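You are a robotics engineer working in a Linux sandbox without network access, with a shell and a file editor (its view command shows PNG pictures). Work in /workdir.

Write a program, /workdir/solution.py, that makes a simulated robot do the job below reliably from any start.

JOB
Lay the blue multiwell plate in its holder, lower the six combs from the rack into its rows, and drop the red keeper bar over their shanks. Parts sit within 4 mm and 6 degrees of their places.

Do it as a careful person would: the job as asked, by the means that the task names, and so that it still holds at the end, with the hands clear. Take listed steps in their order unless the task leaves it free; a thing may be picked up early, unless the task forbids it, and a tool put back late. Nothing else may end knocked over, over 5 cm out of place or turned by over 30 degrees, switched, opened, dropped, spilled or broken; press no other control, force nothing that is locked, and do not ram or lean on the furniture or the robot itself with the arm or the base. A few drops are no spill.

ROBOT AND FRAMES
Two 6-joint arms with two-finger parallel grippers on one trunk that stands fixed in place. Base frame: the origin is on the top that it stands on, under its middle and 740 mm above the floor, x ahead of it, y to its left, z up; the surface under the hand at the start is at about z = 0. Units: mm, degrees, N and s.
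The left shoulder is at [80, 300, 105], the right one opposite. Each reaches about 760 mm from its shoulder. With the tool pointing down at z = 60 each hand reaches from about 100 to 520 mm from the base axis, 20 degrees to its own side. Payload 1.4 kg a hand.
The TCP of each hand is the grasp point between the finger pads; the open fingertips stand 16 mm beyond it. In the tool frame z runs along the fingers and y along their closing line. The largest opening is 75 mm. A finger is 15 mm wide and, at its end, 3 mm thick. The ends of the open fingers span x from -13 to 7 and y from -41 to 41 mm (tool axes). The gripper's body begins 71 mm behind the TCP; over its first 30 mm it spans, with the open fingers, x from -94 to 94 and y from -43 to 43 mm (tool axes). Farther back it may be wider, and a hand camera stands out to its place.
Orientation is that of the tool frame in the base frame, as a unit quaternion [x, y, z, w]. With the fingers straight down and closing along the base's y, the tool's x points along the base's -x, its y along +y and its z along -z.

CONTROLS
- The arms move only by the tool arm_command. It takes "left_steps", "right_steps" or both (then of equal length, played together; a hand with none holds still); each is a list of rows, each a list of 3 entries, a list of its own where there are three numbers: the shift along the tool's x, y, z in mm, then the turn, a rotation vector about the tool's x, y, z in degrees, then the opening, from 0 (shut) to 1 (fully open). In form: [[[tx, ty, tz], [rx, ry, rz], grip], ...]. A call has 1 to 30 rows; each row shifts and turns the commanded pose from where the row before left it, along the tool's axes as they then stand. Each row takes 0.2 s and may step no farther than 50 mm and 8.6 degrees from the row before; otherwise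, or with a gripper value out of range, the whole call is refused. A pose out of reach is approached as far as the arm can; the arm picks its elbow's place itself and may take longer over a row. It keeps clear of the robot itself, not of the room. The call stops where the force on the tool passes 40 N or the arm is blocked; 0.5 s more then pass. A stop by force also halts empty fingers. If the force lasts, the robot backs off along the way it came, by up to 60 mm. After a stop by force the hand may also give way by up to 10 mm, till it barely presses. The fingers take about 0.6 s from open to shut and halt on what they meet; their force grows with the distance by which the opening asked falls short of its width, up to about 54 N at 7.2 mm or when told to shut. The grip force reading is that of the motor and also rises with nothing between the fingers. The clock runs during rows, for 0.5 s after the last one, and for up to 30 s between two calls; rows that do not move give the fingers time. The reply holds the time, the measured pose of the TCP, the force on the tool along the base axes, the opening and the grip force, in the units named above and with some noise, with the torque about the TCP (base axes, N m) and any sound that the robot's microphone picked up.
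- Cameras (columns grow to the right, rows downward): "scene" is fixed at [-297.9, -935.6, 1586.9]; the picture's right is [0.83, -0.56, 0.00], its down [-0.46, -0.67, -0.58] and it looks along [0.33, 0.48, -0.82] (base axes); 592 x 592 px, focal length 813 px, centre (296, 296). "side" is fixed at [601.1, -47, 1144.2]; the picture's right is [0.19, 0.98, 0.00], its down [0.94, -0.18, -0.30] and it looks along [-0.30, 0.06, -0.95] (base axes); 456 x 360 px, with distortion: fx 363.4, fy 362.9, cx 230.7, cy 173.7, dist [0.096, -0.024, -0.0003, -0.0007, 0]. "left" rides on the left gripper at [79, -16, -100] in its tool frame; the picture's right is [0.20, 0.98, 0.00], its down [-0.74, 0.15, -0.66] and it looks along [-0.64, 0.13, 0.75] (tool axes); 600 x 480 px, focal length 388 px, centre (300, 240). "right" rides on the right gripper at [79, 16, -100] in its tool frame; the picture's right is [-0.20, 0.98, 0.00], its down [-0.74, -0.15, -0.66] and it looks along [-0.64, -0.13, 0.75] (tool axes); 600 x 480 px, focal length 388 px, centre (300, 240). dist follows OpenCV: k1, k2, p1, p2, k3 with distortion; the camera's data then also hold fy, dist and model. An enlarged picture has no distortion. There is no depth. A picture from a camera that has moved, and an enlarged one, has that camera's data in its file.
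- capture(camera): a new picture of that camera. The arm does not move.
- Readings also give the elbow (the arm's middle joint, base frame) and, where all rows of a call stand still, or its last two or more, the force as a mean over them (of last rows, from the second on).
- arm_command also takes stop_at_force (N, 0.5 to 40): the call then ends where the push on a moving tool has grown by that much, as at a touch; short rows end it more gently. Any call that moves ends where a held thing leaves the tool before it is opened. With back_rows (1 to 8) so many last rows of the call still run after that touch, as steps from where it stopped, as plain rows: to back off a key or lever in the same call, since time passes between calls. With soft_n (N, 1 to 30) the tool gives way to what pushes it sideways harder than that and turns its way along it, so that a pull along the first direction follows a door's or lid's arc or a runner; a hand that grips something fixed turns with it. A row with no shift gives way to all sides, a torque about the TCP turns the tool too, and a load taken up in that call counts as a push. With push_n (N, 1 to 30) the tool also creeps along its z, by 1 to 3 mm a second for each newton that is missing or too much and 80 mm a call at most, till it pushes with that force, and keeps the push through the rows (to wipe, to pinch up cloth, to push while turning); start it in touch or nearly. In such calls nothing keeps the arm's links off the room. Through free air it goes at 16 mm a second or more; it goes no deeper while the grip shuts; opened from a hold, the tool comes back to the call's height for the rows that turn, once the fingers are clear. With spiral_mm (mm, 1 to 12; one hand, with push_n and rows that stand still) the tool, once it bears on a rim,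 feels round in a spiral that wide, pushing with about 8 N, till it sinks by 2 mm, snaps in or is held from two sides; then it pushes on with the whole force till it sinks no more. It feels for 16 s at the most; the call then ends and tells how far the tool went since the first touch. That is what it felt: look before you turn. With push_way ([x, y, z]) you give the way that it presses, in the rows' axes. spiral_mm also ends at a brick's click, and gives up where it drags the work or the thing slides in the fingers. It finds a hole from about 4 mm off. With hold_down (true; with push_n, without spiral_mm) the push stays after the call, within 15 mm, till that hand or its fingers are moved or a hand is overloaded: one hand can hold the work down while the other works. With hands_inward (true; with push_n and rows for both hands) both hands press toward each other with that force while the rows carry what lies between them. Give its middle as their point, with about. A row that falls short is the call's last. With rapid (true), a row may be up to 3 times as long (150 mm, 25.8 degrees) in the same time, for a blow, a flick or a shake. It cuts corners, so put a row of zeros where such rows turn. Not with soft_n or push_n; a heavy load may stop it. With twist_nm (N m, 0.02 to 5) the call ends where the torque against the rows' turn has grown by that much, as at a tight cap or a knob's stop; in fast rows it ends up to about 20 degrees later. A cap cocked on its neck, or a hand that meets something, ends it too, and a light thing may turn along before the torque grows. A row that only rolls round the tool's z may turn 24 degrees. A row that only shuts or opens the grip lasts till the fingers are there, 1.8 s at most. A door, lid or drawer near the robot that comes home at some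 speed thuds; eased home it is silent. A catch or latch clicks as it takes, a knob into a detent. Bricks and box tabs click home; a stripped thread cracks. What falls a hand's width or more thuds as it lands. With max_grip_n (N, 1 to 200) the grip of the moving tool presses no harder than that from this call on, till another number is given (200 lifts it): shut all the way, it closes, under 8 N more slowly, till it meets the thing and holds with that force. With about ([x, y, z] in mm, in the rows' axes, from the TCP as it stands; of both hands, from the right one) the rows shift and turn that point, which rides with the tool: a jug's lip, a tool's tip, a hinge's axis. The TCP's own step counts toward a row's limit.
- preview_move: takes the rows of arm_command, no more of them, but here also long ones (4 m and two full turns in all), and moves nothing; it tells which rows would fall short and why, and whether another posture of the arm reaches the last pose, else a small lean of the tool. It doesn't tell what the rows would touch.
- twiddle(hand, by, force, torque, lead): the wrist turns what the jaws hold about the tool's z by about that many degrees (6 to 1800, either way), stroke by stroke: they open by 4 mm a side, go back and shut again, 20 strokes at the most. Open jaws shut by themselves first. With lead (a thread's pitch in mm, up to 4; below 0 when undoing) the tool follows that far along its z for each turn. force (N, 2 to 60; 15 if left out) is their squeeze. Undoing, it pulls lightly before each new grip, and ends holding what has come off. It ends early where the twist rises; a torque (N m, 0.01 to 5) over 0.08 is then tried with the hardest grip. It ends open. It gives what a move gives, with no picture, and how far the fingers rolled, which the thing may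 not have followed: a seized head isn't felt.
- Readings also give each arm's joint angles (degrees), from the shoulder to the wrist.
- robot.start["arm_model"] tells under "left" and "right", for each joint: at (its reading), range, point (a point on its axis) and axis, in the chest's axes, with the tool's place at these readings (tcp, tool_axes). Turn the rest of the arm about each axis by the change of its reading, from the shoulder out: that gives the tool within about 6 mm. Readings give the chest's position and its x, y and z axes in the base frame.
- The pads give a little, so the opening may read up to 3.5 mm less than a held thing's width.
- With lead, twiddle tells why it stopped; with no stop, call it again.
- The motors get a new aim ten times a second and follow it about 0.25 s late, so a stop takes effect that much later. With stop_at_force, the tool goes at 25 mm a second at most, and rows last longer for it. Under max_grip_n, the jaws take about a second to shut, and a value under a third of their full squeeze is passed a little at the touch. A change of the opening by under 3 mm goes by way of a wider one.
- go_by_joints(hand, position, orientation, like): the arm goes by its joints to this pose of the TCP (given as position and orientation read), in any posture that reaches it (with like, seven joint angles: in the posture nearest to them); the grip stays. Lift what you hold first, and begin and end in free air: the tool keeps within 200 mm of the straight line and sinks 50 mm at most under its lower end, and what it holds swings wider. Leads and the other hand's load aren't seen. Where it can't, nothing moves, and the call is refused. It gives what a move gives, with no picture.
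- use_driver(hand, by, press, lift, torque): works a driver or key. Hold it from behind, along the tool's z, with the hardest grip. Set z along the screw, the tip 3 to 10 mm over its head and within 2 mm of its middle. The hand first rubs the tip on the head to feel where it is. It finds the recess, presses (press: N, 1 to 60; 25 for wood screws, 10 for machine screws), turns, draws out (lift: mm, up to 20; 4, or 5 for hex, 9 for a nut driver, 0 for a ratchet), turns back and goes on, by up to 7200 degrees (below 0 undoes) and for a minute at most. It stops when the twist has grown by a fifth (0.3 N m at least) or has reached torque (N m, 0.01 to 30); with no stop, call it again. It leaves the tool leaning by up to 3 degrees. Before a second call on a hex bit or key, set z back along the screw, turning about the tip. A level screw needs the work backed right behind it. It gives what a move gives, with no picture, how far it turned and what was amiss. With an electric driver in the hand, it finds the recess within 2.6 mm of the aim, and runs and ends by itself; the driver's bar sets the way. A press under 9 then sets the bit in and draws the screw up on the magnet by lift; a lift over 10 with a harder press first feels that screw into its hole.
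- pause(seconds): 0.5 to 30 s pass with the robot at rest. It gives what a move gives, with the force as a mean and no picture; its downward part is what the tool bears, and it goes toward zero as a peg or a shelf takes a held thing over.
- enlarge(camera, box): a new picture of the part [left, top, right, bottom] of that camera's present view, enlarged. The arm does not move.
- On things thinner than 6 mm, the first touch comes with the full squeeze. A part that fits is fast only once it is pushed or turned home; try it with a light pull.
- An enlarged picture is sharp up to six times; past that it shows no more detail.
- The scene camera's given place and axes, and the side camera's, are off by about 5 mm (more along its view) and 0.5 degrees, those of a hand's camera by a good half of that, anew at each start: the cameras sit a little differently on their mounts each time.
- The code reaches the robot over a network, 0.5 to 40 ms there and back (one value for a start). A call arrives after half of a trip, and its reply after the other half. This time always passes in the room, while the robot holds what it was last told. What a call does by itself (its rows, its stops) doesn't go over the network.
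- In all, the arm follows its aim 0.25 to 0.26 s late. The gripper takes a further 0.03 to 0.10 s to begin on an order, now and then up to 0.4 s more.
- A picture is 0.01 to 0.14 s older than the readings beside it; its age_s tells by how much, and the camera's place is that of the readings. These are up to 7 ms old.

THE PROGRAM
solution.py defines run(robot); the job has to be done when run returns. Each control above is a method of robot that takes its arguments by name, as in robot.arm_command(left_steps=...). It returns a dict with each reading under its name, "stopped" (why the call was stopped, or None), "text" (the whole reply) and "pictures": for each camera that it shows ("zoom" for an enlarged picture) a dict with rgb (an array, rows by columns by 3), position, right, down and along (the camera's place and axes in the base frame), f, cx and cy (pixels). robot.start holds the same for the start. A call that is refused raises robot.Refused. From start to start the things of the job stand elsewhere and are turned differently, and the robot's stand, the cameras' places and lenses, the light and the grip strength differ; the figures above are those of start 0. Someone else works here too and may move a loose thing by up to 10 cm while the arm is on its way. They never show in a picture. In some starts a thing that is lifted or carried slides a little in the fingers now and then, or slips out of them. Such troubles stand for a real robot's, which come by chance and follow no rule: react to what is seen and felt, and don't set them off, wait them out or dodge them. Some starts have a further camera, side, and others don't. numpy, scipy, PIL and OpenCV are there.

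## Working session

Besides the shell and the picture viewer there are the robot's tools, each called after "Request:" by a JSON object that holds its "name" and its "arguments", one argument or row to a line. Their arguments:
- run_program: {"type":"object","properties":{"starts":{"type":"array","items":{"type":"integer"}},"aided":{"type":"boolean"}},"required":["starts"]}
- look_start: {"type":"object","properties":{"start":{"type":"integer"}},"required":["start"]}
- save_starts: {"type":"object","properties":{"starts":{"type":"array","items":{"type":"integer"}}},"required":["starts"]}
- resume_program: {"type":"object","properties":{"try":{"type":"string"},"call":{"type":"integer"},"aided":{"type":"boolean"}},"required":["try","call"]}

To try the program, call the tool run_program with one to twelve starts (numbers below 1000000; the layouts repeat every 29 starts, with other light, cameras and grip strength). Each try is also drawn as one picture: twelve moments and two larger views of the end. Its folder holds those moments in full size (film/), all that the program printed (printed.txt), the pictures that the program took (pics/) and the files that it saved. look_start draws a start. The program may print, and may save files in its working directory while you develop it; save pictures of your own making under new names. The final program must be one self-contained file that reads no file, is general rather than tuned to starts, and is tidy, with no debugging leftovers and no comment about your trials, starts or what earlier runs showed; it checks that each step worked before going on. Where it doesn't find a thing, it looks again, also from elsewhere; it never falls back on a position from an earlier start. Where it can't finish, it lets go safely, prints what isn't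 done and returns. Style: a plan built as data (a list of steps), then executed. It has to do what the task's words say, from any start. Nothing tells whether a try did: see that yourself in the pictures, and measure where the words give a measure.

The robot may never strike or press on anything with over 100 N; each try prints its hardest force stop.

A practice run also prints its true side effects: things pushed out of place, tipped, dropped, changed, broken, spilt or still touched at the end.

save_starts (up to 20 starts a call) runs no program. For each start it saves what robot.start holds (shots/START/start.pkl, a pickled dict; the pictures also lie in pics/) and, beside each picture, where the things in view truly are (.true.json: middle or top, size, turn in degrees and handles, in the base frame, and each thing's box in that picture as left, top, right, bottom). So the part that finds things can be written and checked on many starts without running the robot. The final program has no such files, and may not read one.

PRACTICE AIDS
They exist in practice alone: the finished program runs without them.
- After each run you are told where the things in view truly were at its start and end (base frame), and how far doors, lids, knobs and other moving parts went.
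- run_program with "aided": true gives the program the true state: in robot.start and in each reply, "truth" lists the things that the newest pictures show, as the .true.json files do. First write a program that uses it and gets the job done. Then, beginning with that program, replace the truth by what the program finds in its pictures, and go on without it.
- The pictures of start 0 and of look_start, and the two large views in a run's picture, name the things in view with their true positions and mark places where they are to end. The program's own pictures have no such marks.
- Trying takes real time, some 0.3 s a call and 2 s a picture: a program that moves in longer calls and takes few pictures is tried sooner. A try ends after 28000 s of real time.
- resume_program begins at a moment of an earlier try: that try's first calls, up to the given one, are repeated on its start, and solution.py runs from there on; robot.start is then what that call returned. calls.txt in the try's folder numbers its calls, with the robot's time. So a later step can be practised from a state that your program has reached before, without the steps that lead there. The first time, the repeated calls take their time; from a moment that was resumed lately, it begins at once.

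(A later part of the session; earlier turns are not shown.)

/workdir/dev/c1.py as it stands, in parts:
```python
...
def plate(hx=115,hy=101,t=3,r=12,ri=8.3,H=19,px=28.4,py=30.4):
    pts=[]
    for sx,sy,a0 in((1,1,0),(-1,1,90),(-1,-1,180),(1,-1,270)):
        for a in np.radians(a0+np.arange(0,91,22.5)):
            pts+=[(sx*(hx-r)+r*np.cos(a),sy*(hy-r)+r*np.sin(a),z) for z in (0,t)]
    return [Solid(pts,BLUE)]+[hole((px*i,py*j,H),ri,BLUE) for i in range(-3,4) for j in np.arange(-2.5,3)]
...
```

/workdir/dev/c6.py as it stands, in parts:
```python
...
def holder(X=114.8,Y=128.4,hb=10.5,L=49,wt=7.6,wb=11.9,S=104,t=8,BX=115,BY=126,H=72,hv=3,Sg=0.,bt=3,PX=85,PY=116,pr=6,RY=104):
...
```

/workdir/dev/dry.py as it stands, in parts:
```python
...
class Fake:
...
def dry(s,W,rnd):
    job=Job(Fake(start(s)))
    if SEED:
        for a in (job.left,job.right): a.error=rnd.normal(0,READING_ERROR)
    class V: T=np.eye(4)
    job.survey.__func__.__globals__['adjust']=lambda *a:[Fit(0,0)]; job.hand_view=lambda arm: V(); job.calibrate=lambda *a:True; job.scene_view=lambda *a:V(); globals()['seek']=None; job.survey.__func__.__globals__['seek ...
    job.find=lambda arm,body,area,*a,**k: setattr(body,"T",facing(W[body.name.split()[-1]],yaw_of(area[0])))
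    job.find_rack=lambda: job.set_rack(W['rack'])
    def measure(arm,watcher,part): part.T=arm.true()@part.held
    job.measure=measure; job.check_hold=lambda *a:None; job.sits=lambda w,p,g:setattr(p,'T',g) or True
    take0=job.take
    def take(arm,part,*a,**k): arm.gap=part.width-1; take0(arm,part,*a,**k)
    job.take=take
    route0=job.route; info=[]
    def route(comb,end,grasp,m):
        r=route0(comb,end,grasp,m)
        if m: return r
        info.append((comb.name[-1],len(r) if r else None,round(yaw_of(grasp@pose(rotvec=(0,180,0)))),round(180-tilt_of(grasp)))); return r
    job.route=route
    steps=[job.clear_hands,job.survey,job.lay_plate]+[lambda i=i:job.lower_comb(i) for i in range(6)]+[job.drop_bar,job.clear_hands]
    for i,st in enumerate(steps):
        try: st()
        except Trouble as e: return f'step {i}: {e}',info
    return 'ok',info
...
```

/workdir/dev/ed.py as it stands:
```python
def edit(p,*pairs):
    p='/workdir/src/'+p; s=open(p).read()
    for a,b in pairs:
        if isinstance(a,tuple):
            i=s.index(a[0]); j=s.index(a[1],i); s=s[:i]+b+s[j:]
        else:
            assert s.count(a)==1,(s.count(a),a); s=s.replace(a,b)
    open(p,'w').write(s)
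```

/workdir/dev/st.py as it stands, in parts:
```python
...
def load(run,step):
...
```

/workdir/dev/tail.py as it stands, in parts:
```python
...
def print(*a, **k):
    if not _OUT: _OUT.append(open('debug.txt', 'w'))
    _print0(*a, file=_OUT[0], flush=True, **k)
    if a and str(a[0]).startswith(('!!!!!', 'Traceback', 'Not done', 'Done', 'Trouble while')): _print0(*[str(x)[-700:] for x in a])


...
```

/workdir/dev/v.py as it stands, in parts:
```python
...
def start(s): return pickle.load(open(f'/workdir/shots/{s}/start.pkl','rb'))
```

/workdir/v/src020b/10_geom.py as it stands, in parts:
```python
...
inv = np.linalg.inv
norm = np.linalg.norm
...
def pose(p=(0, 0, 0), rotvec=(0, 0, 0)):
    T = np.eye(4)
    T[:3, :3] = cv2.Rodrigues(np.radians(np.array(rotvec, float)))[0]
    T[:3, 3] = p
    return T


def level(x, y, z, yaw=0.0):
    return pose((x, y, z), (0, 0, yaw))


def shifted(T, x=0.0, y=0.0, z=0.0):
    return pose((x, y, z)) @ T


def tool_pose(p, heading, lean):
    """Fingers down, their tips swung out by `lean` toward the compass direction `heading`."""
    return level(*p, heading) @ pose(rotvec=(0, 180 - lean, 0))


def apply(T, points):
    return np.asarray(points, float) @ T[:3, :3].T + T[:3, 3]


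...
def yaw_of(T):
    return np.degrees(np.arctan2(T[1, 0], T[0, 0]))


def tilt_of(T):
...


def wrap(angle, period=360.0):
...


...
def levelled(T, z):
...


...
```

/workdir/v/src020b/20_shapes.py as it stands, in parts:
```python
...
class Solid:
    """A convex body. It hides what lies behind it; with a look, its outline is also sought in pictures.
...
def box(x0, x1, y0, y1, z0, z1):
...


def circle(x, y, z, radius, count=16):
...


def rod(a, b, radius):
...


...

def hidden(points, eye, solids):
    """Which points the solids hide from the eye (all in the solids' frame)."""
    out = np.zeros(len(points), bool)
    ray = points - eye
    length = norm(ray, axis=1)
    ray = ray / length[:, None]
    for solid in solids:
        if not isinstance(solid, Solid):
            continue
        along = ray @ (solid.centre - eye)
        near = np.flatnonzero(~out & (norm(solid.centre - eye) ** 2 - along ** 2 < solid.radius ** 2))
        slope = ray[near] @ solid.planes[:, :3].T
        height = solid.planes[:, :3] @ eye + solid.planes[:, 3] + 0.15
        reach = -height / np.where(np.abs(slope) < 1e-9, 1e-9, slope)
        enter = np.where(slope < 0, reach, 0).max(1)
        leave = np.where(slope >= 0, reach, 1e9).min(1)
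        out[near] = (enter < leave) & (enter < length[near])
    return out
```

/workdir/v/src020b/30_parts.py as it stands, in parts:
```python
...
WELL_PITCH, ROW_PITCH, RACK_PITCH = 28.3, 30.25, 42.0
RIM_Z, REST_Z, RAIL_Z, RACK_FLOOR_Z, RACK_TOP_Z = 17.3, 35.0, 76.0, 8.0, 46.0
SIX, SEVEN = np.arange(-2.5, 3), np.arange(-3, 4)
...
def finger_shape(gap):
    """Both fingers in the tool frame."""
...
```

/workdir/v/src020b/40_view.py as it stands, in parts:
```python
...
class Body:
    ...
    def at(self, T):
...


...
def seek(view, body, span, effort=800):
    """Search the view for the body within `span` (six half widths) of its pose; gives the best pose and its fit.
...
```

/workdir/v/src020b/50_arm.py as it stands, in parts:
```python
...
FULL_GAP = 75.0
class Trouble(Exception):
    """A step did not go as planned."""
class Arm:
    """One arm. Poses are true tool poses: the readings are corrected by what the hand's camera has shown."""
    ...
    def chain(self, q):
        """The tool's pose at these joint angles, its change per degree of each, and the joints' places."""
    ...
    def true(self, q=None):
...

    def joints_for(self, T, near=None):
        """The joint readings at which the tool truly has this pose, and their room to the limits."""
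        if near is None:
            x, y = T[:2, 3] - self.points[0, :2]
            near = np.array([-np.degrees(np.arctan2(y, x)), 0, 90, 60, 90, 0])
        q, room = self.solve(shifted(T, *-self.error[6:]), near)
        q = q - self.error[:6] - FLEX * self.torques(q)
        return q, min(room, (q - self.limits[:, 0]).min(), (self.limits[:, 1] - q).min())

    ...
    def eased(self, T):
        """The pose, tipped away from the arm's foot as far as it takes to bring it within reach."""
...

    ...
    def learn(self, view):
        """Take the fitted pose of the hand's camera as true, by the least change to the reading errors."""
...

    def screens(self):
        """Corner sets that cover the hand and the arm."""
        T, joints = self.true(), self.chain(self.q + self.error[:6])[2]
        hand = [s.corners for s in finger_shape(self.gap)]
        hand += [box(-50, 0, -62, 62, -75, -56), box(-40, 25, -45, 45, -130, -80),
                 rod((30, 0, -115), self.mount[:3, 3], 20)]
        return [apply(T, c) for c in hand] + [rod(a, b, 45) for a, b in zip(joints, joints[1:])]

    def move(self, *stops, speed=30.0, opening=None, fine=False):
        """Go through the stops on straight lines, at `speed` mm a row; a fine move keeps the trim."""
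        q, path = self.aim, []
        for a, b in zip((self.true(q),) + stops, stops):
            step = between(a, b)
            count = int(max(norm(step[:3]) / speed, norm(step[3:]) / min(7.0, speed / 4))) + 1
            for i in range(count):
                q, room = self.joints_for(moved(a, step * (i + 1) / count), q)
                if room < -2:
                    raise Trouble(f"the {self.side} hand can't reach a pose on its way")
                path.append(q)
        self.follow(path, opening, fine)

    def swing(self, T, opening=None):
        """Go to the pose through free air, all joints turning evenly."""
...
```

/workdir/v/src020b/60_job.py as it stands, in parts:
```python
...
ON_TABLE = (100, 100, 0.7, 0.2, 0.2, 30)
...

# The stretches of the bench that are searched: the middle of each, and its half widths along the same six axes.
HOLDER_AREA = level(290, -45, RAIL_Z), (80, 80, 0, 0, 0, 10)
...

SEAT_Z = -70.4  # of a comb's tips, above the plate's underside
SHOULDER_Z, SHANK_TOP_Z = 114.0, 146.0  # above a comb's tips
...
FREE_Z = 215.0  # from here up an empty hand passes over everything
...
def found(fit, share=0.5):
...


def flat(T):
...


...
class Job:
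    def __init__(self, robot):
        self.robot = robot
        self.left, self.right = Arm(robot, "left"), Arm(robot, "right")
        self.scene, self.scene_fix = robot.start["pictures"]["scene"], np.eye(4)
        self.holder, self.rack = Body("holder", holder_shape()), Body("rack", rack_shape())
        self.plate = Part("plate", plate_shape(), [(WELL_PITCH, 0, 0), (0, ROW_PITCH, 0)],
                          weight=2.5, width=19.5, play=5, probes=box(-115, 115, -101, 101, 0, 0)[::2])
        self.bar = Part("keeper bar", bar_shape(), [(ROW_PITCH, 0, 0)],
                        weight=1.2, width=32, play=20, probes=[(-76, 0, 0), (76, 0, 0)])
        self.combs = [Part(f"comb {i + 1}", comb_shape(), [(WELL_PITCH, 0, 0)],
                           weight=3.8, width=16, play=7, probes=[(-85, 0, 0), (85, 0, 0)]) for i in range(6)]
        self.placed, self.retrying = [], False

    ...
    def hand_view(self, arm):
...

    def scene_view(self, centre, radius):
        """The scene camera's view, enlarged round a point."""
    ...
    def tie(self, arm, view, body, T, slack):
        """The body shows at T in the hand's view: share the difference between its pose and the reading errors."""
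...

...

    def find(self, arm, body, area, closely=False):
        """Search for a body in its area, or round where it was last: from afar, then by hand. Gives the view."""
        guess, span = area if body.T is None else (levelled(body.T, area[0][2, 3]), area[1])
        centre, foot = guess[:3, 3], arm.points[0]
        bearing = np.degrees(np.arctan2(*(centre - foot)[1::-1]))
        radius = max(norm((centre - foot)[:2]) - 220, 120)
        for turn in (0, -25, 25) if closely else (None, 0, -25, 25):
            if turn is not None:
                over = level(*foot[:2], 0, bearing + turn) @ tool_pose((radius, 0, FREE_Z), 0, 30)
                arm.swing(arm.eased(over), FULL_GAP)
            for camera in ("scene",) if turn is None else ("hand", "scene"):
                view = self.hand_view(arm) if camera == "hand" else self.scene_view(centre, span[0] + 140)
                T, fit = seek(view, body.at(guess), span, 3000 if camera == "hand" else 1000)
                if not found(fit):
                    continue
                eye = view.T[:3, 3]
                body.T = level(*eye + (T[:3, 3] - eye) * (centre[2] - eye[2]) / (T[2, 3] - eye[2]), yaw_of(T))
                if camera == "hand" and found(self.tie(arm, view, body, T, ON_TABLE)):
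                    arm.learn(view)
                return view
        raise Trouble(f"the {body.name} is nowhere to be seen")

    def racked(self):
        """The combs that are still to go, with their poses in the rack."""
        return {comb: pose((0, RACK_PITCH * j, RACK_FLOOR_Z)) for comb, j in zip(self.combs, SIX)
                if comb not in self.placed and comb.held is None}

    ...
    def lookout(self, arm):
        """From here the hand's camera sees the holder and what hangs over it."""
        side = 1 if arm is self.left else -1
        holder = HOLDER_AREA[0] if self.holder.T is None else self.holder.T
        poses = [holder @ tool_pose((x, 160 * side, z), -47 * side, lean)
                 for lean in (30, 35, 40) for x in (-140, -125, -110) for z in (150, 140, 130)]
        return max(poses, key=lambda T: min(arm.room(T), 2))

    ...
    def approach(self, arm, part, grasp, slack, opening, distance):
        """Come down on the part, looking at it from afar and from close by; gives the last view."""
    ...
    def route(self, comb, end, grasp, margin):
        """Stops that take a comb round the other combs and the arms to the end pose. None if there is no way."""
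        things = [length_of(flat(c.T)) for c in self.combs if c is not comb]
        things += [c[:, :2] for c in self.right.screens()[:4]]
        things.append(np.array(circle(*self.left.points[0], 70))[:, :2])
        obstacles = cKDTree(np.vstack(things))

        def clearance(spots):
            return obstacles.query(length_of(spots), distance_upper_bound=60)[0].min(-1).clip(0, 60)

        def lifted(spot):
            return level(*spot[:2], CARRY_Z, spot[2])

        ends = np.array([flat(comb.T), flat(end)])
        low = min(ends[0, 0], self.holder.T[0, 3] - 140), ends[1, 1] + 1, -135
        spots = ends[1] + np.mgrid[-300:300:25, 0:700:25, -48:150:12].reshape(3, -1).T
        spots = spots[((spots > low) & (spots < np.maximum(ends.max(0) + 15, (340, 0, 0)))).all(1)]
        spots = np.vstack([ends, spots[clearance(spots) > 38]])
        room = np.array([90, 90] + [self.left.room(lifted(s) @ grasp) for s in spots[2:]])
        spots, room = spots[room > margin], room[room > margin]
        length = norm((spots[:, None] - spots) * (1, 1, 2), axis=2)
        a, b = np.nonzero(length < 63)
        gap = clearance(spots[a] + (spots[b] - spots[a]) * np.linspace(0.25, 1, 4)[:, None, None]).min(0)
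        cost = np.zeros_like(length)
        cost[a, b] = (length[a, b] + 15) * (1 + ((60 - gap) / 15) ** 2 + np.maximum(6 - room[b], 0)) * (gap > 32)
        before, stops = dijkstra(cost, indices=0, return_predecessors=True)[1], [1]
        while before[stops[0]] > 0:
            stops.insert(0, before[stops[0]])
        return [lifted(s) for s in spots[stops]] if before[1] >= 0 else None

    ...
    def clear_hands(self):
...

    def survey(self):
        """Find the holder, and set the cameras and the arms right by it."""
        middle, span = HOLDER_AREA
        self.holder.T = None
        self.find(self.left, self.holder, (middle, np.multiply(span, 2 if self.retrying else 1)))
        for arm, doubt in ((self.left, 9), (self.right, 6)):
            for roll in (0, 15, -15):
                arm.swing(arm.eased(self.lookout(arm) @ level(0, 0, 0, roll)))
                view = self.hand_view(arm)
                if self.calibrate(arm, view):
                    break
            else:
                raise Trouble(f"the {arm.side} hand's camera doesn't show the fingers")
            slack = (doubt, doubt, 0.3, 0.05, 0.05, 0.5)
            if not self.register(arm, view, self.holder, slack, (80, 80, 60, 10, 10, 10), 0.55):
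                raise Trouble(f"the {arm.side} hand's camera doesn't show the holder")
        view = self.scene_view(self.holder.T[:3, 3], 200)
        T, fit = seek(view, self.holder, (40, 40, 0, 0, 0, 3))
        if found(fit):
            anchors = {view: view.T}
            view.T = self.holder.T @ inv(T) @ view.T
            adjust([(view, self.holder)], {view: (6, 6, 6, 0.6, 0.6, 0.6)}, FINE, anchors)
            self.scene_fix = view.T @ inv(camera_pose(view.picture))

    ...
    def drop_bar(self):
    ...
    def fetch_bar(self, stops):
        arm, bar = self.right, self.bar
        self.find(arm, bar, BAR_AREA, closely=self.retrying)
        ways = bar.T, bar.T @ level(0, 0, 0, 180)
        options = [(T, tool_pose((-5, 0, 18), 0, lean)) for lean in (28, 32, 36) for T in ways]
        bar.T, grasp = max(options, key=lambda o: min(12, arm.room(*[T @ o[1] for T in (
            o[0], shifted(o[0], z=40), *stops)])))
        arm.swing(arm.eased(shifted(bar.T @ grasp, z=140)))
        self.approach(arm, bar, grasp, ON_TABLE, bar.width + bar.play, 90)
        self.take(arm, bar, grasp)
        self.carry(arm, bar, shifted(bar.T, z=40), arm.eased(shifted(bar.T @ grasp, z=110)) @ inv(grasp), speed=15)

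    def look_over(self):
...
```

```bash
cd /workdir/dev && python - <<'EOF'
from ed import edit
edit('20_shapes.py',
('''def hidden(''','''def distance(points, solids):
    """How far the nearest point is from the solids, at least."""
    return min((points @ s.planes[:, :3].T + s.planes[:, 3]).max(1).min() for s in solids)


def hidden('''))
edit('50_arm.py',
('''            near = np.array([-np.degrees(np.arctan2(y, x)), 0, 90, 60, 90, 0])
''','''            bearing, heading = np.degrees([np.arctan2(y, x), np.arctan2(-T[0, 1], T[1, 1])])
            near = np.array([-bearing, 0, 90, 60, 90, wrap(bearing - heading)])
'''),
(('    def screens(self):','    def move('),'''    def hand(self, gap):
        """Corner sets that cover the hand, in the tool frame."""
        body = [box(-50, 0, -62, 62, -75, -56), box(-40, 25, -45, 45, -130, -80)]
        return [s.corners for s in finger_shape(gap)] + body + [rod((30, 0, -115), self.mount[:3, 3], 20)]

    def screens(self):
        """Corner sets that cover the hand and the arm."""
        T, joints = self.true(), self.chain(self.q + self.error[:6])[2]
        return [apply(T, c) for c in self.hand(self.gap)] + [rod(a, b, 45) for a, b in zip(joints, joints[1:])]

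'''))
edit('60_job.py',
(('# The stretches of the bench','SEAT_Z ='),'''# The stretches of the bench that are searched: their middles, and their half widths along the same six axes.
HOLDER_AREA = [level(290, -45, RAIL_Z)], (80, 80, 0, 0, 0, 10)
PLATE_AREA = [level(330, -330, REST_Z, -90)], (170, 170, 0, 0, 0, 55)
RACK_AREA = [level(345, 270, 0)], (140, 140, 0, 0, 0, 40)
BAR_AREA = [level(350, -470, 0), level(220, -170, 0)], (190, 190, 0, 0, 0, 90)

'''),
(('    def find(self','    def racked('),'''    def searches(self, arm, middles, radius, closely):
        """Views of the places, each with its place and whether it is the hand's: from afar, then from close by."""
        for middle in [] if closely else middles:
            yield self.scene_view(middle[:3, 3], radius), middle, False
        height = FREE_Z if arm is self.left else FREE_Z - 40  # only the left hand passes over combs
        for turn, middle in product((0, -25, 25), middles):
            x, y = middle[:2, 3] - arm.points[0, :2]
            foot = level(*arm.points[0, :2], 0, np.degrees(np.arctan2(y, x)) + turn)
            arm.swing(arm.eased(foot @ tool_pose((max(np.hypot(x, y) - 220, 120), 0, height), 0, 15)), FULL_GAP)
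            yield self.hand_view(arm), middle, True
            yield self.scene_view(middle[:3, 3], radius), middle, False

    def find(self, arm, body, area, closely=False):
        """Search for a body round where it was last, and in its area. Gives the view that shows it."""
        middles, span = area
        z = middles[0][2, 3]
        if body.T is not None:
            middles = [levelled(body.T, z)] + middles
        for view, middle, by_hand in self.searches(arm, middles, span[0] + 140, closely):
            T, fit = seek(view, body.at(middle), span, 3000 if by_hand else 1000)
            if found(fit):
                eye = view.T[:3, 3]
                body.T = level(*eye + (T[:3, 3] - eye) * (z - eye[2]) / (T[2, 3] - eye[2]), yaw_of(T))
                if by_hand and found(self.tie(arm, view, body, T, ON_TABLE)):
                    arm.learn(view)
                return view
        raise Trouble(f"the {body.name} is nowhere to be seen")

'''),
('holder = HOLDER_AREA[0] if','holder = HOLDER_AREA[0][0] if'),
('''        middle, span = HOLDER_AREA
''','''        middles, span = HOLDER_AREA
'''),
('(middle, np.multiply(span','(middles, np.multiply(span'),
('circle(*self.left.points[0], 70)','circle(*self.left.points[0], 60)'),
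('''        cost[a, b] = (length[a, b] + 15) * (1 + ((60 - gap) / 15) ** 2 + np.maximum(6 - room[b], 0)) * (gap > 32)
''','''        passable = gap > np.where(a == 0, min(32, clearance(ends[0]) - 1), 32)
        cost[a, b] = (length[a, b] + 15) * (1 + ((60 - gap) / 15) ** 2 + np.maximum(6 - room[b], 0)) * passable
'''),
(('        ways = bar.T, bar.T @','        self.approach(arm, bar'),'''        bar.T, grasp = self.bar_grasp(stops)
        arm.swing(arm.eased(shifted(bar.T @ grasp, z=150)))
'''),
('''shifted(bar.T @ grasp, z=110)) @ inv(grasp), speed=15)
''','''shifted(bar.T @ grasp, z=140)) @ inv(grasp), speed=15)

    def bar_grasp(self, stops):
        """The bar's way round and a grasp on it: within reach, with the hand clear of the holder and the robot."""
        arm, bar = self.right, self.bar
        loaded = box(-114, 114, -128, 128, -76, 11), box(-90, 90, -100, 100, 0, 44), box(-85, 85, -9, 9, 0, 76)
        things = [Solid(apply(self.holder.T, corners)) for corners in loaded]
        things += [Solid(circle(x, y, 0, 50) + circle(x, y, 250, 50)) for x, y in ((0, 0), arm.points[0, :2])]
        hand = np.vstack([np.linspace(c[:, None], c, 5).reshape(-1, 3) for c in arm.hand(bar.width + bar.play)])

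        def ease(option):
            T, grasp = option
            way = [T @ grasp @ pose((0, 0, -back)) for back in (0, 45, 90)] + [shifted(T @ grasp, z=40)]
            room = arm.room(way[0], way[-1], *[stop @ grasp for stop in stops])
            return min(room, 10, *[distance(apply(tool, hand), things) / 2 for tool in way])

        return max(((T, tool_pose((along, 0, 18), 0, lean)) for along in (-5, 25, -30, 50, -55)
                    for lean in (28, 32, 22, 16) for T in (bar.T, bar.T @ level(0, 0, 0, 180))), key=ease)
'''))
s=open('dry.py').read()
s=s.replace("yaw_of(area[0])","yaw_of(area[0][0])")
open('dry.py','w').write(s)
EOF
cat > b1.py <<'EOF'
"dry run of the bar step for random bar places, with clearances along the whole path"
from dry import *
import dry
np.set_printoptions(suppress=True,precision=1,linewidth=200)
def send(self,commands,**k):
    self.command=commands[-1]; self.q=self.aim
    if self.side=='right': PATH.extend((T,self.load is not None and self.load.held,self.opening) for T in commands)
Arm.send=send
def case(i):
    global PATH; rnd=np.random.default_rng(i); PATH=[]
    H=level(rnd.choice([258,308]),rnd.choice([-22,-72]),76)
    loaded=box(-114,114,-128,128,-76,11),box(-90,90,-100,100,0,44),box(-85,85,-9,9,0,76)
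    things=[Solid(apply(H,c)) for c in loaded]; robot=[Solid(circle(x,y,0,45)+circle(x,y,200,45)) for x,y in((0,0),(60,-300))]
    pts=np.mgrid[-93:94:15.5,-16:17:16,0:15:14].reshape(3,-1).T
    while True:
        B=level(rnd.uniform(130,480),rnd.uniform(-600,-100),0,rnd.uniform(0,180)) if i%2 else level(rnd.uniform(130,260),rnd.uniform(-300,-100),0,rnd.uniform(0,180))
        if i==0: B,H=level(152,-137,0,129),level(308,-22,76); things=[Solid(apply(H,c)) for c in loaded]; break
        if distance(apply(B,pts),things+robot)>20 and norm(B[:2,3]-(60,-300))>150: break
    job=Job(Fake(start(0))); job.holder.T=H; job.plate.T=H@level(0,0,0,-90)
    for c,j in zip(job.combs,SIX): c.T=job.plate.T@pose((0,-ROW_PITCH*j,SEAT_Z))
    job.hand_view=lambda a:None; job.register=lambda *a:True; job.check_hold=lambda *a:None; job.find=lambda arm,body,*a,**k:setattr(body,'T',B)
    job.put=lambda *a:None
    take0=job.take
    def take(arm,part,g): arm.gap=31; take0(arm,part,g); job.g=g; job.B=part.T
    job.take=take; job.clear_hands(); PATH.clear()
    try: job.drop_bar(); r='ok'
    except Trouble as e: r=str(e)
    hand=np.vstack([np.linspace(c[:,None],c,5).reshape(-1,3) for c in job.right.hand(52)])
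    dh=min([distance(apply(T,hand),things) for T,h,o in PATH]+[99]); dr=min([distance(apply(T,hand),robot) for T,h,o in PATH]+[99])
    db=min([distance(apply(T@h,pts),things) for T,h,o in PATH if h is not False and h is not None]+[99]); dbr=min([distance(apply(T@h,pts),robot) for T,h,o in PATH if h is not False and h is not None]+[99])
    g=getattr(job,'g',np.eye(4))
    return r=='ok' and min(dh,db,dr,dbr)>12,f"{i} H{H[:2,3]} B{flat(getattr(job,'B',B)).round()} {r} along {g[0,3]:.0f} lean {180-tilt_of(g):.0f} hand {dh:.0f}/{dr:.0f} bar {db:.0f}/{dbr:.0f}"
from multiprocessing import Pool
with Pool(2) as p: R=p.map(case,range(int(sys.argv[2])))
print(R[0][1]); print(sum(r[0] for r in R[::2]),sum(r[0] for r in R[1::2]),'of',len(R)//2)
for ok,l in R:
    if not ok: print(l)
EOF
time OMP_NUM_THREADS=1 python b1.py 0 120
```

```text
multiprocessing.pool.RemoteTraceback: 
"""
Traceback (most recent call last):
  File "/workdir/dev/b1.py", line 26, in case
    try: job.drop_bar(); r='ok'
         ~~~~~~~~~~~~^^
  File "/workdir/src/60_job.py", line 510, in drop_bar
    self.fetch_bar(stops)
    ~~~~~~~~~~~~~~^^^^^^^
  File "/workdir/src/60_job.py", line 520, in fetch_bar
    bar.T, grasp = self.bar_grasp(stops)
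                   ~~~~~~~~~~~~~~^^^^^^^
  File "/workdir/src/60_job.py", line 532, in bar_grasp
    hand = np.vstack([np.linspace(c[:, None], c, 5).reshape(-1, 3) for c in arm.hand(bar.width + bar.play)])
                                  ~^^^^^^^^^
TypeError: list indices must be integers or slices, not tuple
"""

The above exception was the direct cause of the following exception:

Traceback (most recent call last):
  File "/workdir/dev/b1.py", line 34, in <module>
    with Pool(2) as p: R=p.map(case,range(int(sys.argv[2])))
                         ~~~~~^^^^^^^^^^^^^^^^^^^^^^^^^^^^^^
TypeError: list indices must be integers or slices, not tuple

real	0m3.541s
user	0m6.327s
sys	0m0.105s
```

```bash
cd /workdir/dev && python - <<'EOF'
from ed import edit
edit('50_arm.py',
('''        body = [box(-50, 0, -62, 62, -75, -56), box(-40, 25, -45, 45, -130, -80)]
''','''        body = [np.array(box(-50, 0, -62, 62, -75, -56)), np.array(box(-40, 25, -45, 45, -130, -80))]
'''))
EOF
time OMP_NUM_THREADS=1 python b1.py 0 120 2>&1 | tail -30
```

```text
0 H[308. -22.] B[ 152. -137.  129.] ok along 50 lean 22 hand 4/41 bar 10/65
38 60 of 60
0 H[308. -22.] B[ 152. -137.  129.] ok along 50 lean 22 hand 4/41 bar 10/65
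2 H[308. -22.] B[ 135. -160.   82.] ok along 25 lean 16 hand -7/-3 bar 22/25
4 H[308. -72.] B[ 139. -160.   95.] ok along 50 lean 16 hand -4/29 bar 6/40
8 H[308. -22.] B[ 163. -182.  109.] ok along -30 lean 28 hand 23/10 bar 18/76
24 H[258. -22.] B[ 223. -218.  -10.] ok along 50 lean 22 hand 11/43 bar 22/64
42 H[258. -72.] B[ 236. -267.    4.] ok along 50 lean 28 hand 1/12 bar 22/42
44 H[308. -22.] B[ 254. -218.  -11.] ok along 50 lean 22 hand 11/45 bar 22/87
48 H[258. -22.] B[ 209. -244.   22.] ok along 50 lean 16 hand 5/17 bar 22/23
50 H[308. -72.] B[ 219. -293.   32.] ok along 25 lean 16 hand 10/7 bar 22/34
52 H[308. -72.] B[ 209. -244.   -1.] ok along -5 lean 16 hand -8/10 bar 22/25
56 H[258. -72.] B[ 215. -291.   33.] ok along 50 lean 22 hand 2/9 bar 22/31
60 H[258. -22.] B[ 218. -296.  102.] the right hand can't reach a pose on its way along 0 lean 180 hand 71/17 bar 99/99
66 H[308. -72.] B[ 217. -285.   28.] ok along 50 lean 22 hand 1/3 bar 22/24
74 H[258. -72.] B[ 257. -269.    5.] ok along 25 lean 22 hand 3/19 bar 22/62
76 H[308. -72.] B[ 238. -283.   18.] ok along 25 lean 16 hand 6/10 bar 22/42
82 H[308. -72.] B[ 241. -256.   -4.] ok along 50 lean 16 hand -3/48 bar 22/50
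86 H[308. -72.] B[ 199. -242.   -4.] ok along -5 lean 16 hand -8/10 bar 22/23
88 H[308. -22.] B[ 216. -276.   31.] ok along 50 lean 22 hand 26/3 bar 22/26
92 H[258. -72.] B[ 222. -279.   18.] ok along 50 lean 16 hand -2/18 bar 22/25
96 H[308. -72.] B[ 152. -163.   98.] ok along -55 lean 28 hand -0/-3 bar 3/55
106 H[308. -72.] B[ 222. -294.   27.] ok along 50 lean 22 hand 5/10 bar 22/32
108 H[258. -72.] B[ 223. -252.   -6.] ok along 50 lean 16 hand -6/38 bar 22/37
real	1m51.168s
user	3m32.636s
sys	0m5.208s
```

```bash
cd /workdir/dev && python - <<'EOF'
from ed import edit
edit('50_arm.py',
('''        body = [np.array(box(-50, 0, -62, 62, -75, -56)), np.array(box(-40, 25, -45, 45, -130, -80))]
''','''        half = max(gap / 2 + 24.5, 48)
        body = [np.array(box(-50, 0, -half, half, -75, -56)), np.array(box(-40, 25, -45, 45, -130, -80))]
'''))
edit('60_job.py',('width=32, play=20','width=32, play=15'),
('''            room = arm.room(way[0], way[-1], *[stop @ grasp for stop in stops])
''','''            room = arm.room(*way, *[stop @ grasp for stop in stops])
'''))
s=open('b1.py').read().replace('hand(52)','hand(47)').replace('min(dh,db,dr,dbr)>12','min(dh,db,dr,dbr)>6'); open('b1.py','w').write(s)
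EOF
time OMP_NUM_THREADS=1 python b1.py 0 120 2>&1 | tail -30; cd .. && dev/build.sh
```

```text
0 H[308. -22.] B[ 152. -137.  129.] ok along 50 lean 22 hand 4/41 bar 10/65
52 60 of 60
0 H[308. -22.] B[ 152. -137.  129.] ok along 50 lean 22 hand 4/41 bar 10/65
2 H[308. -22.] B[ 135. -160.   82.] ok along 50 lean 22 hand 2/3 bar 22/26
52 H[308. -72.] B[ 209. -244.   -1.] ok along 50 lean 16 hand -4/38 bar 22/25
56 H[258. -72.] B[ 215. -291.   33.] ok along 50 lean 16 hand 6/19 bar 22/30
66 H[308. -72.] B[ 217. -285.   28.] ok along 50 lean 16 hand 4/15 bar 22/24
86 H[308. -72.] B[ 199. -242.   -4.] ok along 50 lean 16 hand -4/36 bar 22/23
88 H[308. -22.] B[ 216. -276.   31.] ok along 50 lean 22 hand 27/3 bar 22/26
96 H[308. -72.] B[ 152. -163.   98.] ok along -55 lean 28 hand 2/8 bar 3/55
real	1m51.973s
user	3m32.551s
sys	0m5.037s
```

Request:
{"name": "run_program", "arguments": {
  "starts": [24,53,22,51,38,43],
  "aided": true
}}

```text
start 24: the program ran to its end; ended at 448 s after 316 calls; force stops 0; side effects: none; picture: runs/022_start24/film.png
truly, at the start (base frame, mm): blue multiwell plate middle [419.0, -270.0, 44.0], turned -82.0 degrees; slim pipette comb middle [333.0, 209.0, 81.0], turned -21.0 degrees; slim pipette comb middle [348.0, 248.0, 81.0], turned -21.0 degrees; slim pipette comb middle [362.0, 284.0, 81.0], turned -21.0 degrees; slim pipette comb middle [378.0, 327.0, 81.0], turned -21.0 degrees; slim pipette comb middle [393.0, 366.0, 81.0], turned -21.0 degrees; slim pipette comb middle [407.0, 405.0, 81.0], turned -21.0 degrees; keeper bar middle [152.0, -137.0, 7.0], turned -141.0 degrees; six-row rack middle [370.0, 305.0, 23.0], turned -21.0 degrees; rest block middle [419.0, -270.0, 17.0], turned -82.0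 degrees; leaflet middle [643.0, 45.0, 142.0], turned -91.0 degrees; plate case middle [638.0, 403.0, 43.0], turned -91.0 degrees; tube case middle [638.0, -447.0, 43.0], turned -89.0 degrees
truly, at the end (base frame, mm): blue multiwell plate middle [309.0, -22.0, 86.0], turned -90.0 degrees; slim pipette comb middle [385.0, -23.0, 79.0], turned -90.0 degrees; slim pipette comb middle [355.0, -22.0, 79.0], turned -90.0 degrees; slim pipette comb middle [325.0, -22.0, 79.0], turned -90.0 degrees; slim pipette comb middle [295.0, -22.0, 79.0], turned -90.0 degrees; slim pipette comb middle [264.0, -23.0, 79.0], turned -90.0 degrees; slim pipette comb middle [234.0, -23.0, 79.0], turned -90.0 degrees; keeper bar middle [309.0, -23.0, 127.0], turned 90.0 degrees; six-row rack middle [370.0, 305.0, 23.0], turned -21.0 degrees; rest block middle [419.0, -270.0, 17.0], turned -82.0 degrees
Done: plate, six combs and keeper bar are in place.

start 53: the program ran to its end; ended at 530 s after 366 calls; force stops 0; side effects: none; picture: runs/022_start53/film.png
truly, at the start (base frame, mm): blue multiwell plate middle [419.0, -270.0, 44.0], turned -82.0 degrees; slim pipette comb middle [333.0, 209.0, 81.0], turned -21.0 degrees; slim pipette comb middle [348.0, 248.0, 81.0], turned -21.0 degrees; slim pipette comb middle [363.0, 287.0, 81.0], turned -21.0 degrees; slim pipette comb middle [378.0, 327.0, 81.0], turned -21.0 degrees; slim pipette comb middle [393.0, 366.0, 81.0], turned -21.0 degrees; slim pipette comb middle [407.0, 405.0, 81.0], turned -21.0 degrees; keeper bar middle [152.0, -137.0, 7.0], turned -141.0 degrees; rest block middle [419.0, -270.0, 17.0], turned -82.0 degrees; six-row rack middle [370.0, 305.0, 23.0], turned -21.0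 degrees; tube case middle [638.0, -447.0, 43.0], turned -89.0 degrees; plate case middle [638.0, 403.0, 43.0], turned -91.0 degrees; leaflet middle [643.0, 45.0, 142.0], turned -91.0 degrees
truly, at the end (base frame, mm): blue multiwell plate middle [308.0, -22.0, 86.0], turned -90.0 degrees; slim pipette comb middle [384.0, -22.0, 79.0], turned -90.0 degrees; slim pipette comb middle [354.0, -23.0, 79.0], turned -90.0 degrees; slim pipette comb middle [324.0, -23.0, 79.0], turned -90.0 degrees; slim pipette comb middle [294.0, -23.0, 79.0], turned -90.0 degrees; slim pipette comb middle [263.0, -23.0, 79.0], turned -90.0 degrees; slim pipette comb middle [233.0, -22.0, 79.0], turned -90.0 degrees; keeper bar middle [309.0, -23.0, 127.0], turned 90.0 degrees; six-row rack middle [370.0, 305.0, 23.0], turned -21.0 degrees; rest block middle [419.0, -270.0, 17.0], turned -82.0 degrees
!!!!! step 8 call 238: the held thing left the tool
!!!!! step 9 call 304: the right hand can't reach a pose on its way
!!!!! step 9 call 310: the right hand can't reach a pose on its way
Done: plate, six combs and keeper bar are in place.

start 22: the program ran to its end; ended at 420 s after 295 calls; force stops 0; side effects: none; picture: runs/022_start22/film.png
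truly, at the start (base frame, mm): blue multiwell plate middle [279.0, -315.0, 44.0], turned -111.0 degrees; slim pipette comb middle [258.0, 173.0, 81.0], turned 2.0 degrees; slim pipette comb middle [256.0, 215.0, 81.0], turned 2.0 degrees; slim pipette comb middle [256.0, 254.0, 81.0], turned 2.0 degrees; slim pipette comb middle [254.0, 295.0, 81.0], turned 2.0 degrees; slim pipette comb middle [253.0, 341.0, 81.0], turned 2.0 degrees; slim pipette comb middle [252.0, 383.0, 81.0], turned 2.0 degrees; keeper bar middle [294.0, -563.0, 7.0], turned -142.0 degrees; rest block middle [279.0, -315.0, 17.0], turned -111.0 degrees; six-row rack middle [255.0, 276.0, 23.0], turned 2.0 degrees; plate case middle [588.0, 353.0, 43.0], turned -92.0 degrees; leaflet middle [541.0, -119.0, 142.0], turned -96.0 degrees; tube case middle [588.0, -497.0, 43.0], turned -89.0 degrees
truly, at the end (base frame, mm): blue multiwell plate middle [259.0, -73.0, 86.0], turned -90.0 degrees; slim pipette comb middle [335.0, -74.0, 79.0], turned -90.0 degrees; slim pipette comb middle [305.0, -73.0, 79.0], turned -90.0 degrees; slim pipette comb middle [275.0, -73.0, 79.0], turned -90.0 degrees; slim pipette comb middle [244.0, -73.0, 79.0], turned -90.0 degrees; slim pipette comb middle [214.0, -74.0, 79.0], turned -90.0 degrees; slim pipette comb middle [183.0, -74.0, 79.0], turned -90.0 degrees; keeper bar middle [259.0, -73.0, 127.0], turned -90.0 degrees; rest block middle [279.0, -315.0, 17.0], turned -111.0 degrees; six-row rack middle [255.0, 276.0, 23.0], turned 2.0 degrees; leaflet middle [541.0, -119.0, 142.0], turned -96.0 degrees
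Done: plate, six combs and keeper bar are in place.

start 51: the program ran to its end; ended at 458 s after 317 calls; force stops 0; side effects: none; picture: runs/022_start51/film.png
truly, at the start (base frame, mm): blue multiwell plate middle [279.0, -315.0, 44.0], turned -111.0 degrees; slim pipette comb middle [258.0, 173.0, 81.0], turned 2.0 degrees; slim pipette comb middle [256.0, 215.0, 81.0], turned 2.0 degrees; slim pipette comb middle [256.0, 254.0, 81.0], turned 2.0 degrees; slim pipette comb middle [254.0, 295.0, 81.0], turned 2.0 degrees; slim pipette comb middle [253.0, 341.0, 81.0], turned 2.0 degrees; slim pipette comb middle [252.0, 383.0, 81.0], turned 2.0 degrees; keeper bar middle [294.0, -563.0, 7.0], turned -142.0 degrees; rest block middle [279.0, -315.0, 17.0], turned -111.0 degrees; six-row rack middle [255.0, 276.0, 23.0], turned 2.0 degrees; plate case middle [588.0, 353.0, 43.0], turned -92.0 degrees; leaflet middle [541.0, -119.0, 142.0], turned -96.0 degrees; tube case middle [588.0, -497.0, 43.0], turned -89.0 degrees
truly, at the end (base frame, mm): blue multiwell plate middle [258.0, -73.0, 86.0], turned -90.0 degrees; slim pipette comb middle [335.0, -74.0, 79.0], turned -90.0 degrees; slim pipette comb middle [305.0, -74.0, 79.0], turned -90.0 degrees; slim pipette comb middle [274.0, -74.0, 79.0], turned -90.0 degrees; slim pipette comb middle [245.0, -73.0, 79.0], turned -90.0 degrees; slim pipette comb middle [214.0, -74.0, 79.0], turned -90.0 degrees; slim pipette comb middle [183.0, -74.0, 79.0], turned -90.0 degrees; keeper bar middle [259.0, -73.0, 127.0], turned -90.0 degrees; rest block middle [279.0, -315.0, 17.0], turned -111.0 degrees; six-row rack middle [255.0, 276.0, 23.0], turned 2.0 degrees; leaflet middle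 [541.0, -119.0, 142.0], turned -96.0 degrees
!!!!! step 9 call 273: the keeper bar isn't where it was
Done: plate, six combs and keeper bar are in place.

start 38: the program ran to its end; ended at 403 s after 284 calls; force stops 0; side effects: none; picture: runs/022_start38/film.png
truly, at the start (base frame, mm): blue multiwell plate middle [307.0, -320.0, 44.0], turned -81.0 degrees; slim pipette comb middle [308.0, 129.0, 81.0], turned -11.0 degrees; slim pipette comb middle [317.0, 170.0, 81.0], turned -11.0 degrees; slim pipette comb middle [325.0, 212.0, 81.0], turned -11.0 degrees; slim pipette comb middle [333.0, 254.0, 81.0], turned -11.0 degrees; slim pipette comb middle [342.0, 298.0, 81.0], turned -11.0 degrees; slim pipette comb middle [348.0, 335.0, 81.0], turned -11.0 degrees; keeper bar middle [396.0, -494.0, 7.0], turned 91.0 degrees; six-row rack middle [329.0, 234.0, 23.0], turned -11.0 degrees; rest block middle [307.0, -320.0, 17.0], turned -81.0 degrees; plate case middle [588.0, 353.0, 43.0], turned -91.0 degrees; leaflet middle [576.0, -88.0, 142.0], turned -93.0 degrees; tube case middle [588.0, -497.0, 43.0], turned -89.0 degrees
truly, at the end (base frame, mm): blue multiwell plate middle [259.0, -73.0, 86.0], turned -90.0 degrees; slim pipette comb middle [335.0, -74.0, 79.0], turned -90.0 degrees; slim pipette comb middle [305.0, -73.0, 79.0], turned -90.0 degrees; slim pipette comb middle [275.0, -73.0, 79.0], turned -90.0 degrees; slim pipette comb middle [245.0, -73.0, 79.0], turned -90.0 degrees; slim pipette comb middle [214.0, -74.0, 79.0], turned -90.0 degrees; slim pipette comb middle [183.0, -74.0, 79.0], turned -90.0 degrees; keeper bar middle [260.0, -73.0, 127.0], turned 90.0 degrees; rest block middle [307.0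, -320.0, 17.0], turned -81.0 degrees; six-row rack middle [329.0, 234.0, 23.0], turned -11.0 degrees
Done: plate, six combs and keeper bar are in place.

start 43: the program ran to its end; ended at 436 s after 305 calls; force stops 0; side effects: none; picture: runs/022_start43/film.png
truly, at the start (base frame, mm): blue multiwell plate middle [340.0, -334.0, 44.0], turned -120.0 degrees; slim pipette comb middle [380.0, 157.0, 81.0], turned 13.0 degrees; slim pipette comb middle [370.0, 198.0, 81.0], turned 13.0 degrees; slim pipette comb middle [361.0, 239.0, 81.0], turned 13.0 degrees; slim pipette comb middle [351.0, 280.0, 81.0], turned 13.0 degrees; slim pipette comb middle [342.0, 321.0, 81.0], turned 13.0 degrees; slim pipette comb middle [331.0, 362.0, 81.0], turned 13.0 degrees; keeper bar middle [323.0, -520.0, 7.0], turned -105.0 degrees; rest block middle [340.0, -334.0, 17.0], turned -120.0 degrees; six-row rack middle [356.0, 258.0, 23.0], turned 13.0 degrees; plate case middle [638.0, 353.0, 43.0], turned -91.0 degrees; tube case middle [638.0, -497.0, 43.0], turned -89.0 degrees; leaflet middle [606.0, -9.0, 142.0], turned -93.0 degrees
truly, at the end (base frame, mm): blue multiwell plate middle [309.0, -73.0, 86.0], turned -90.0 degrees; slim pipette comb middle [385.0, -73.0, 79.0], turned -90.0 degrees; slim pipette comb middle [355.0, -74.0, 79.0], turned -90.0 degrees; slim pipette comb middle [325.0, -73.0, 79.0], turned -90.0 degrees; slim pipette comb middle [295.0, -73.0, 79.0], turned -90.0 degrees; slim pipette comb middle [264.0, -73.0, 79.0], turned -90.0 degrees; slim pipette comb middle [234.0, -73.0, 79.0], turned -90.0 degrees; keeper bar middle [309.0, -74.0, 127.0], turned -90.0 degrees; rest block middle [340.0, -334.0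, 17.0], turned -120.0 degrees; six-row rack middle [356.0, 258.0, 23.0], turned 13.0 degrees
Done: plate, six combs and keeper bar are in place.
```

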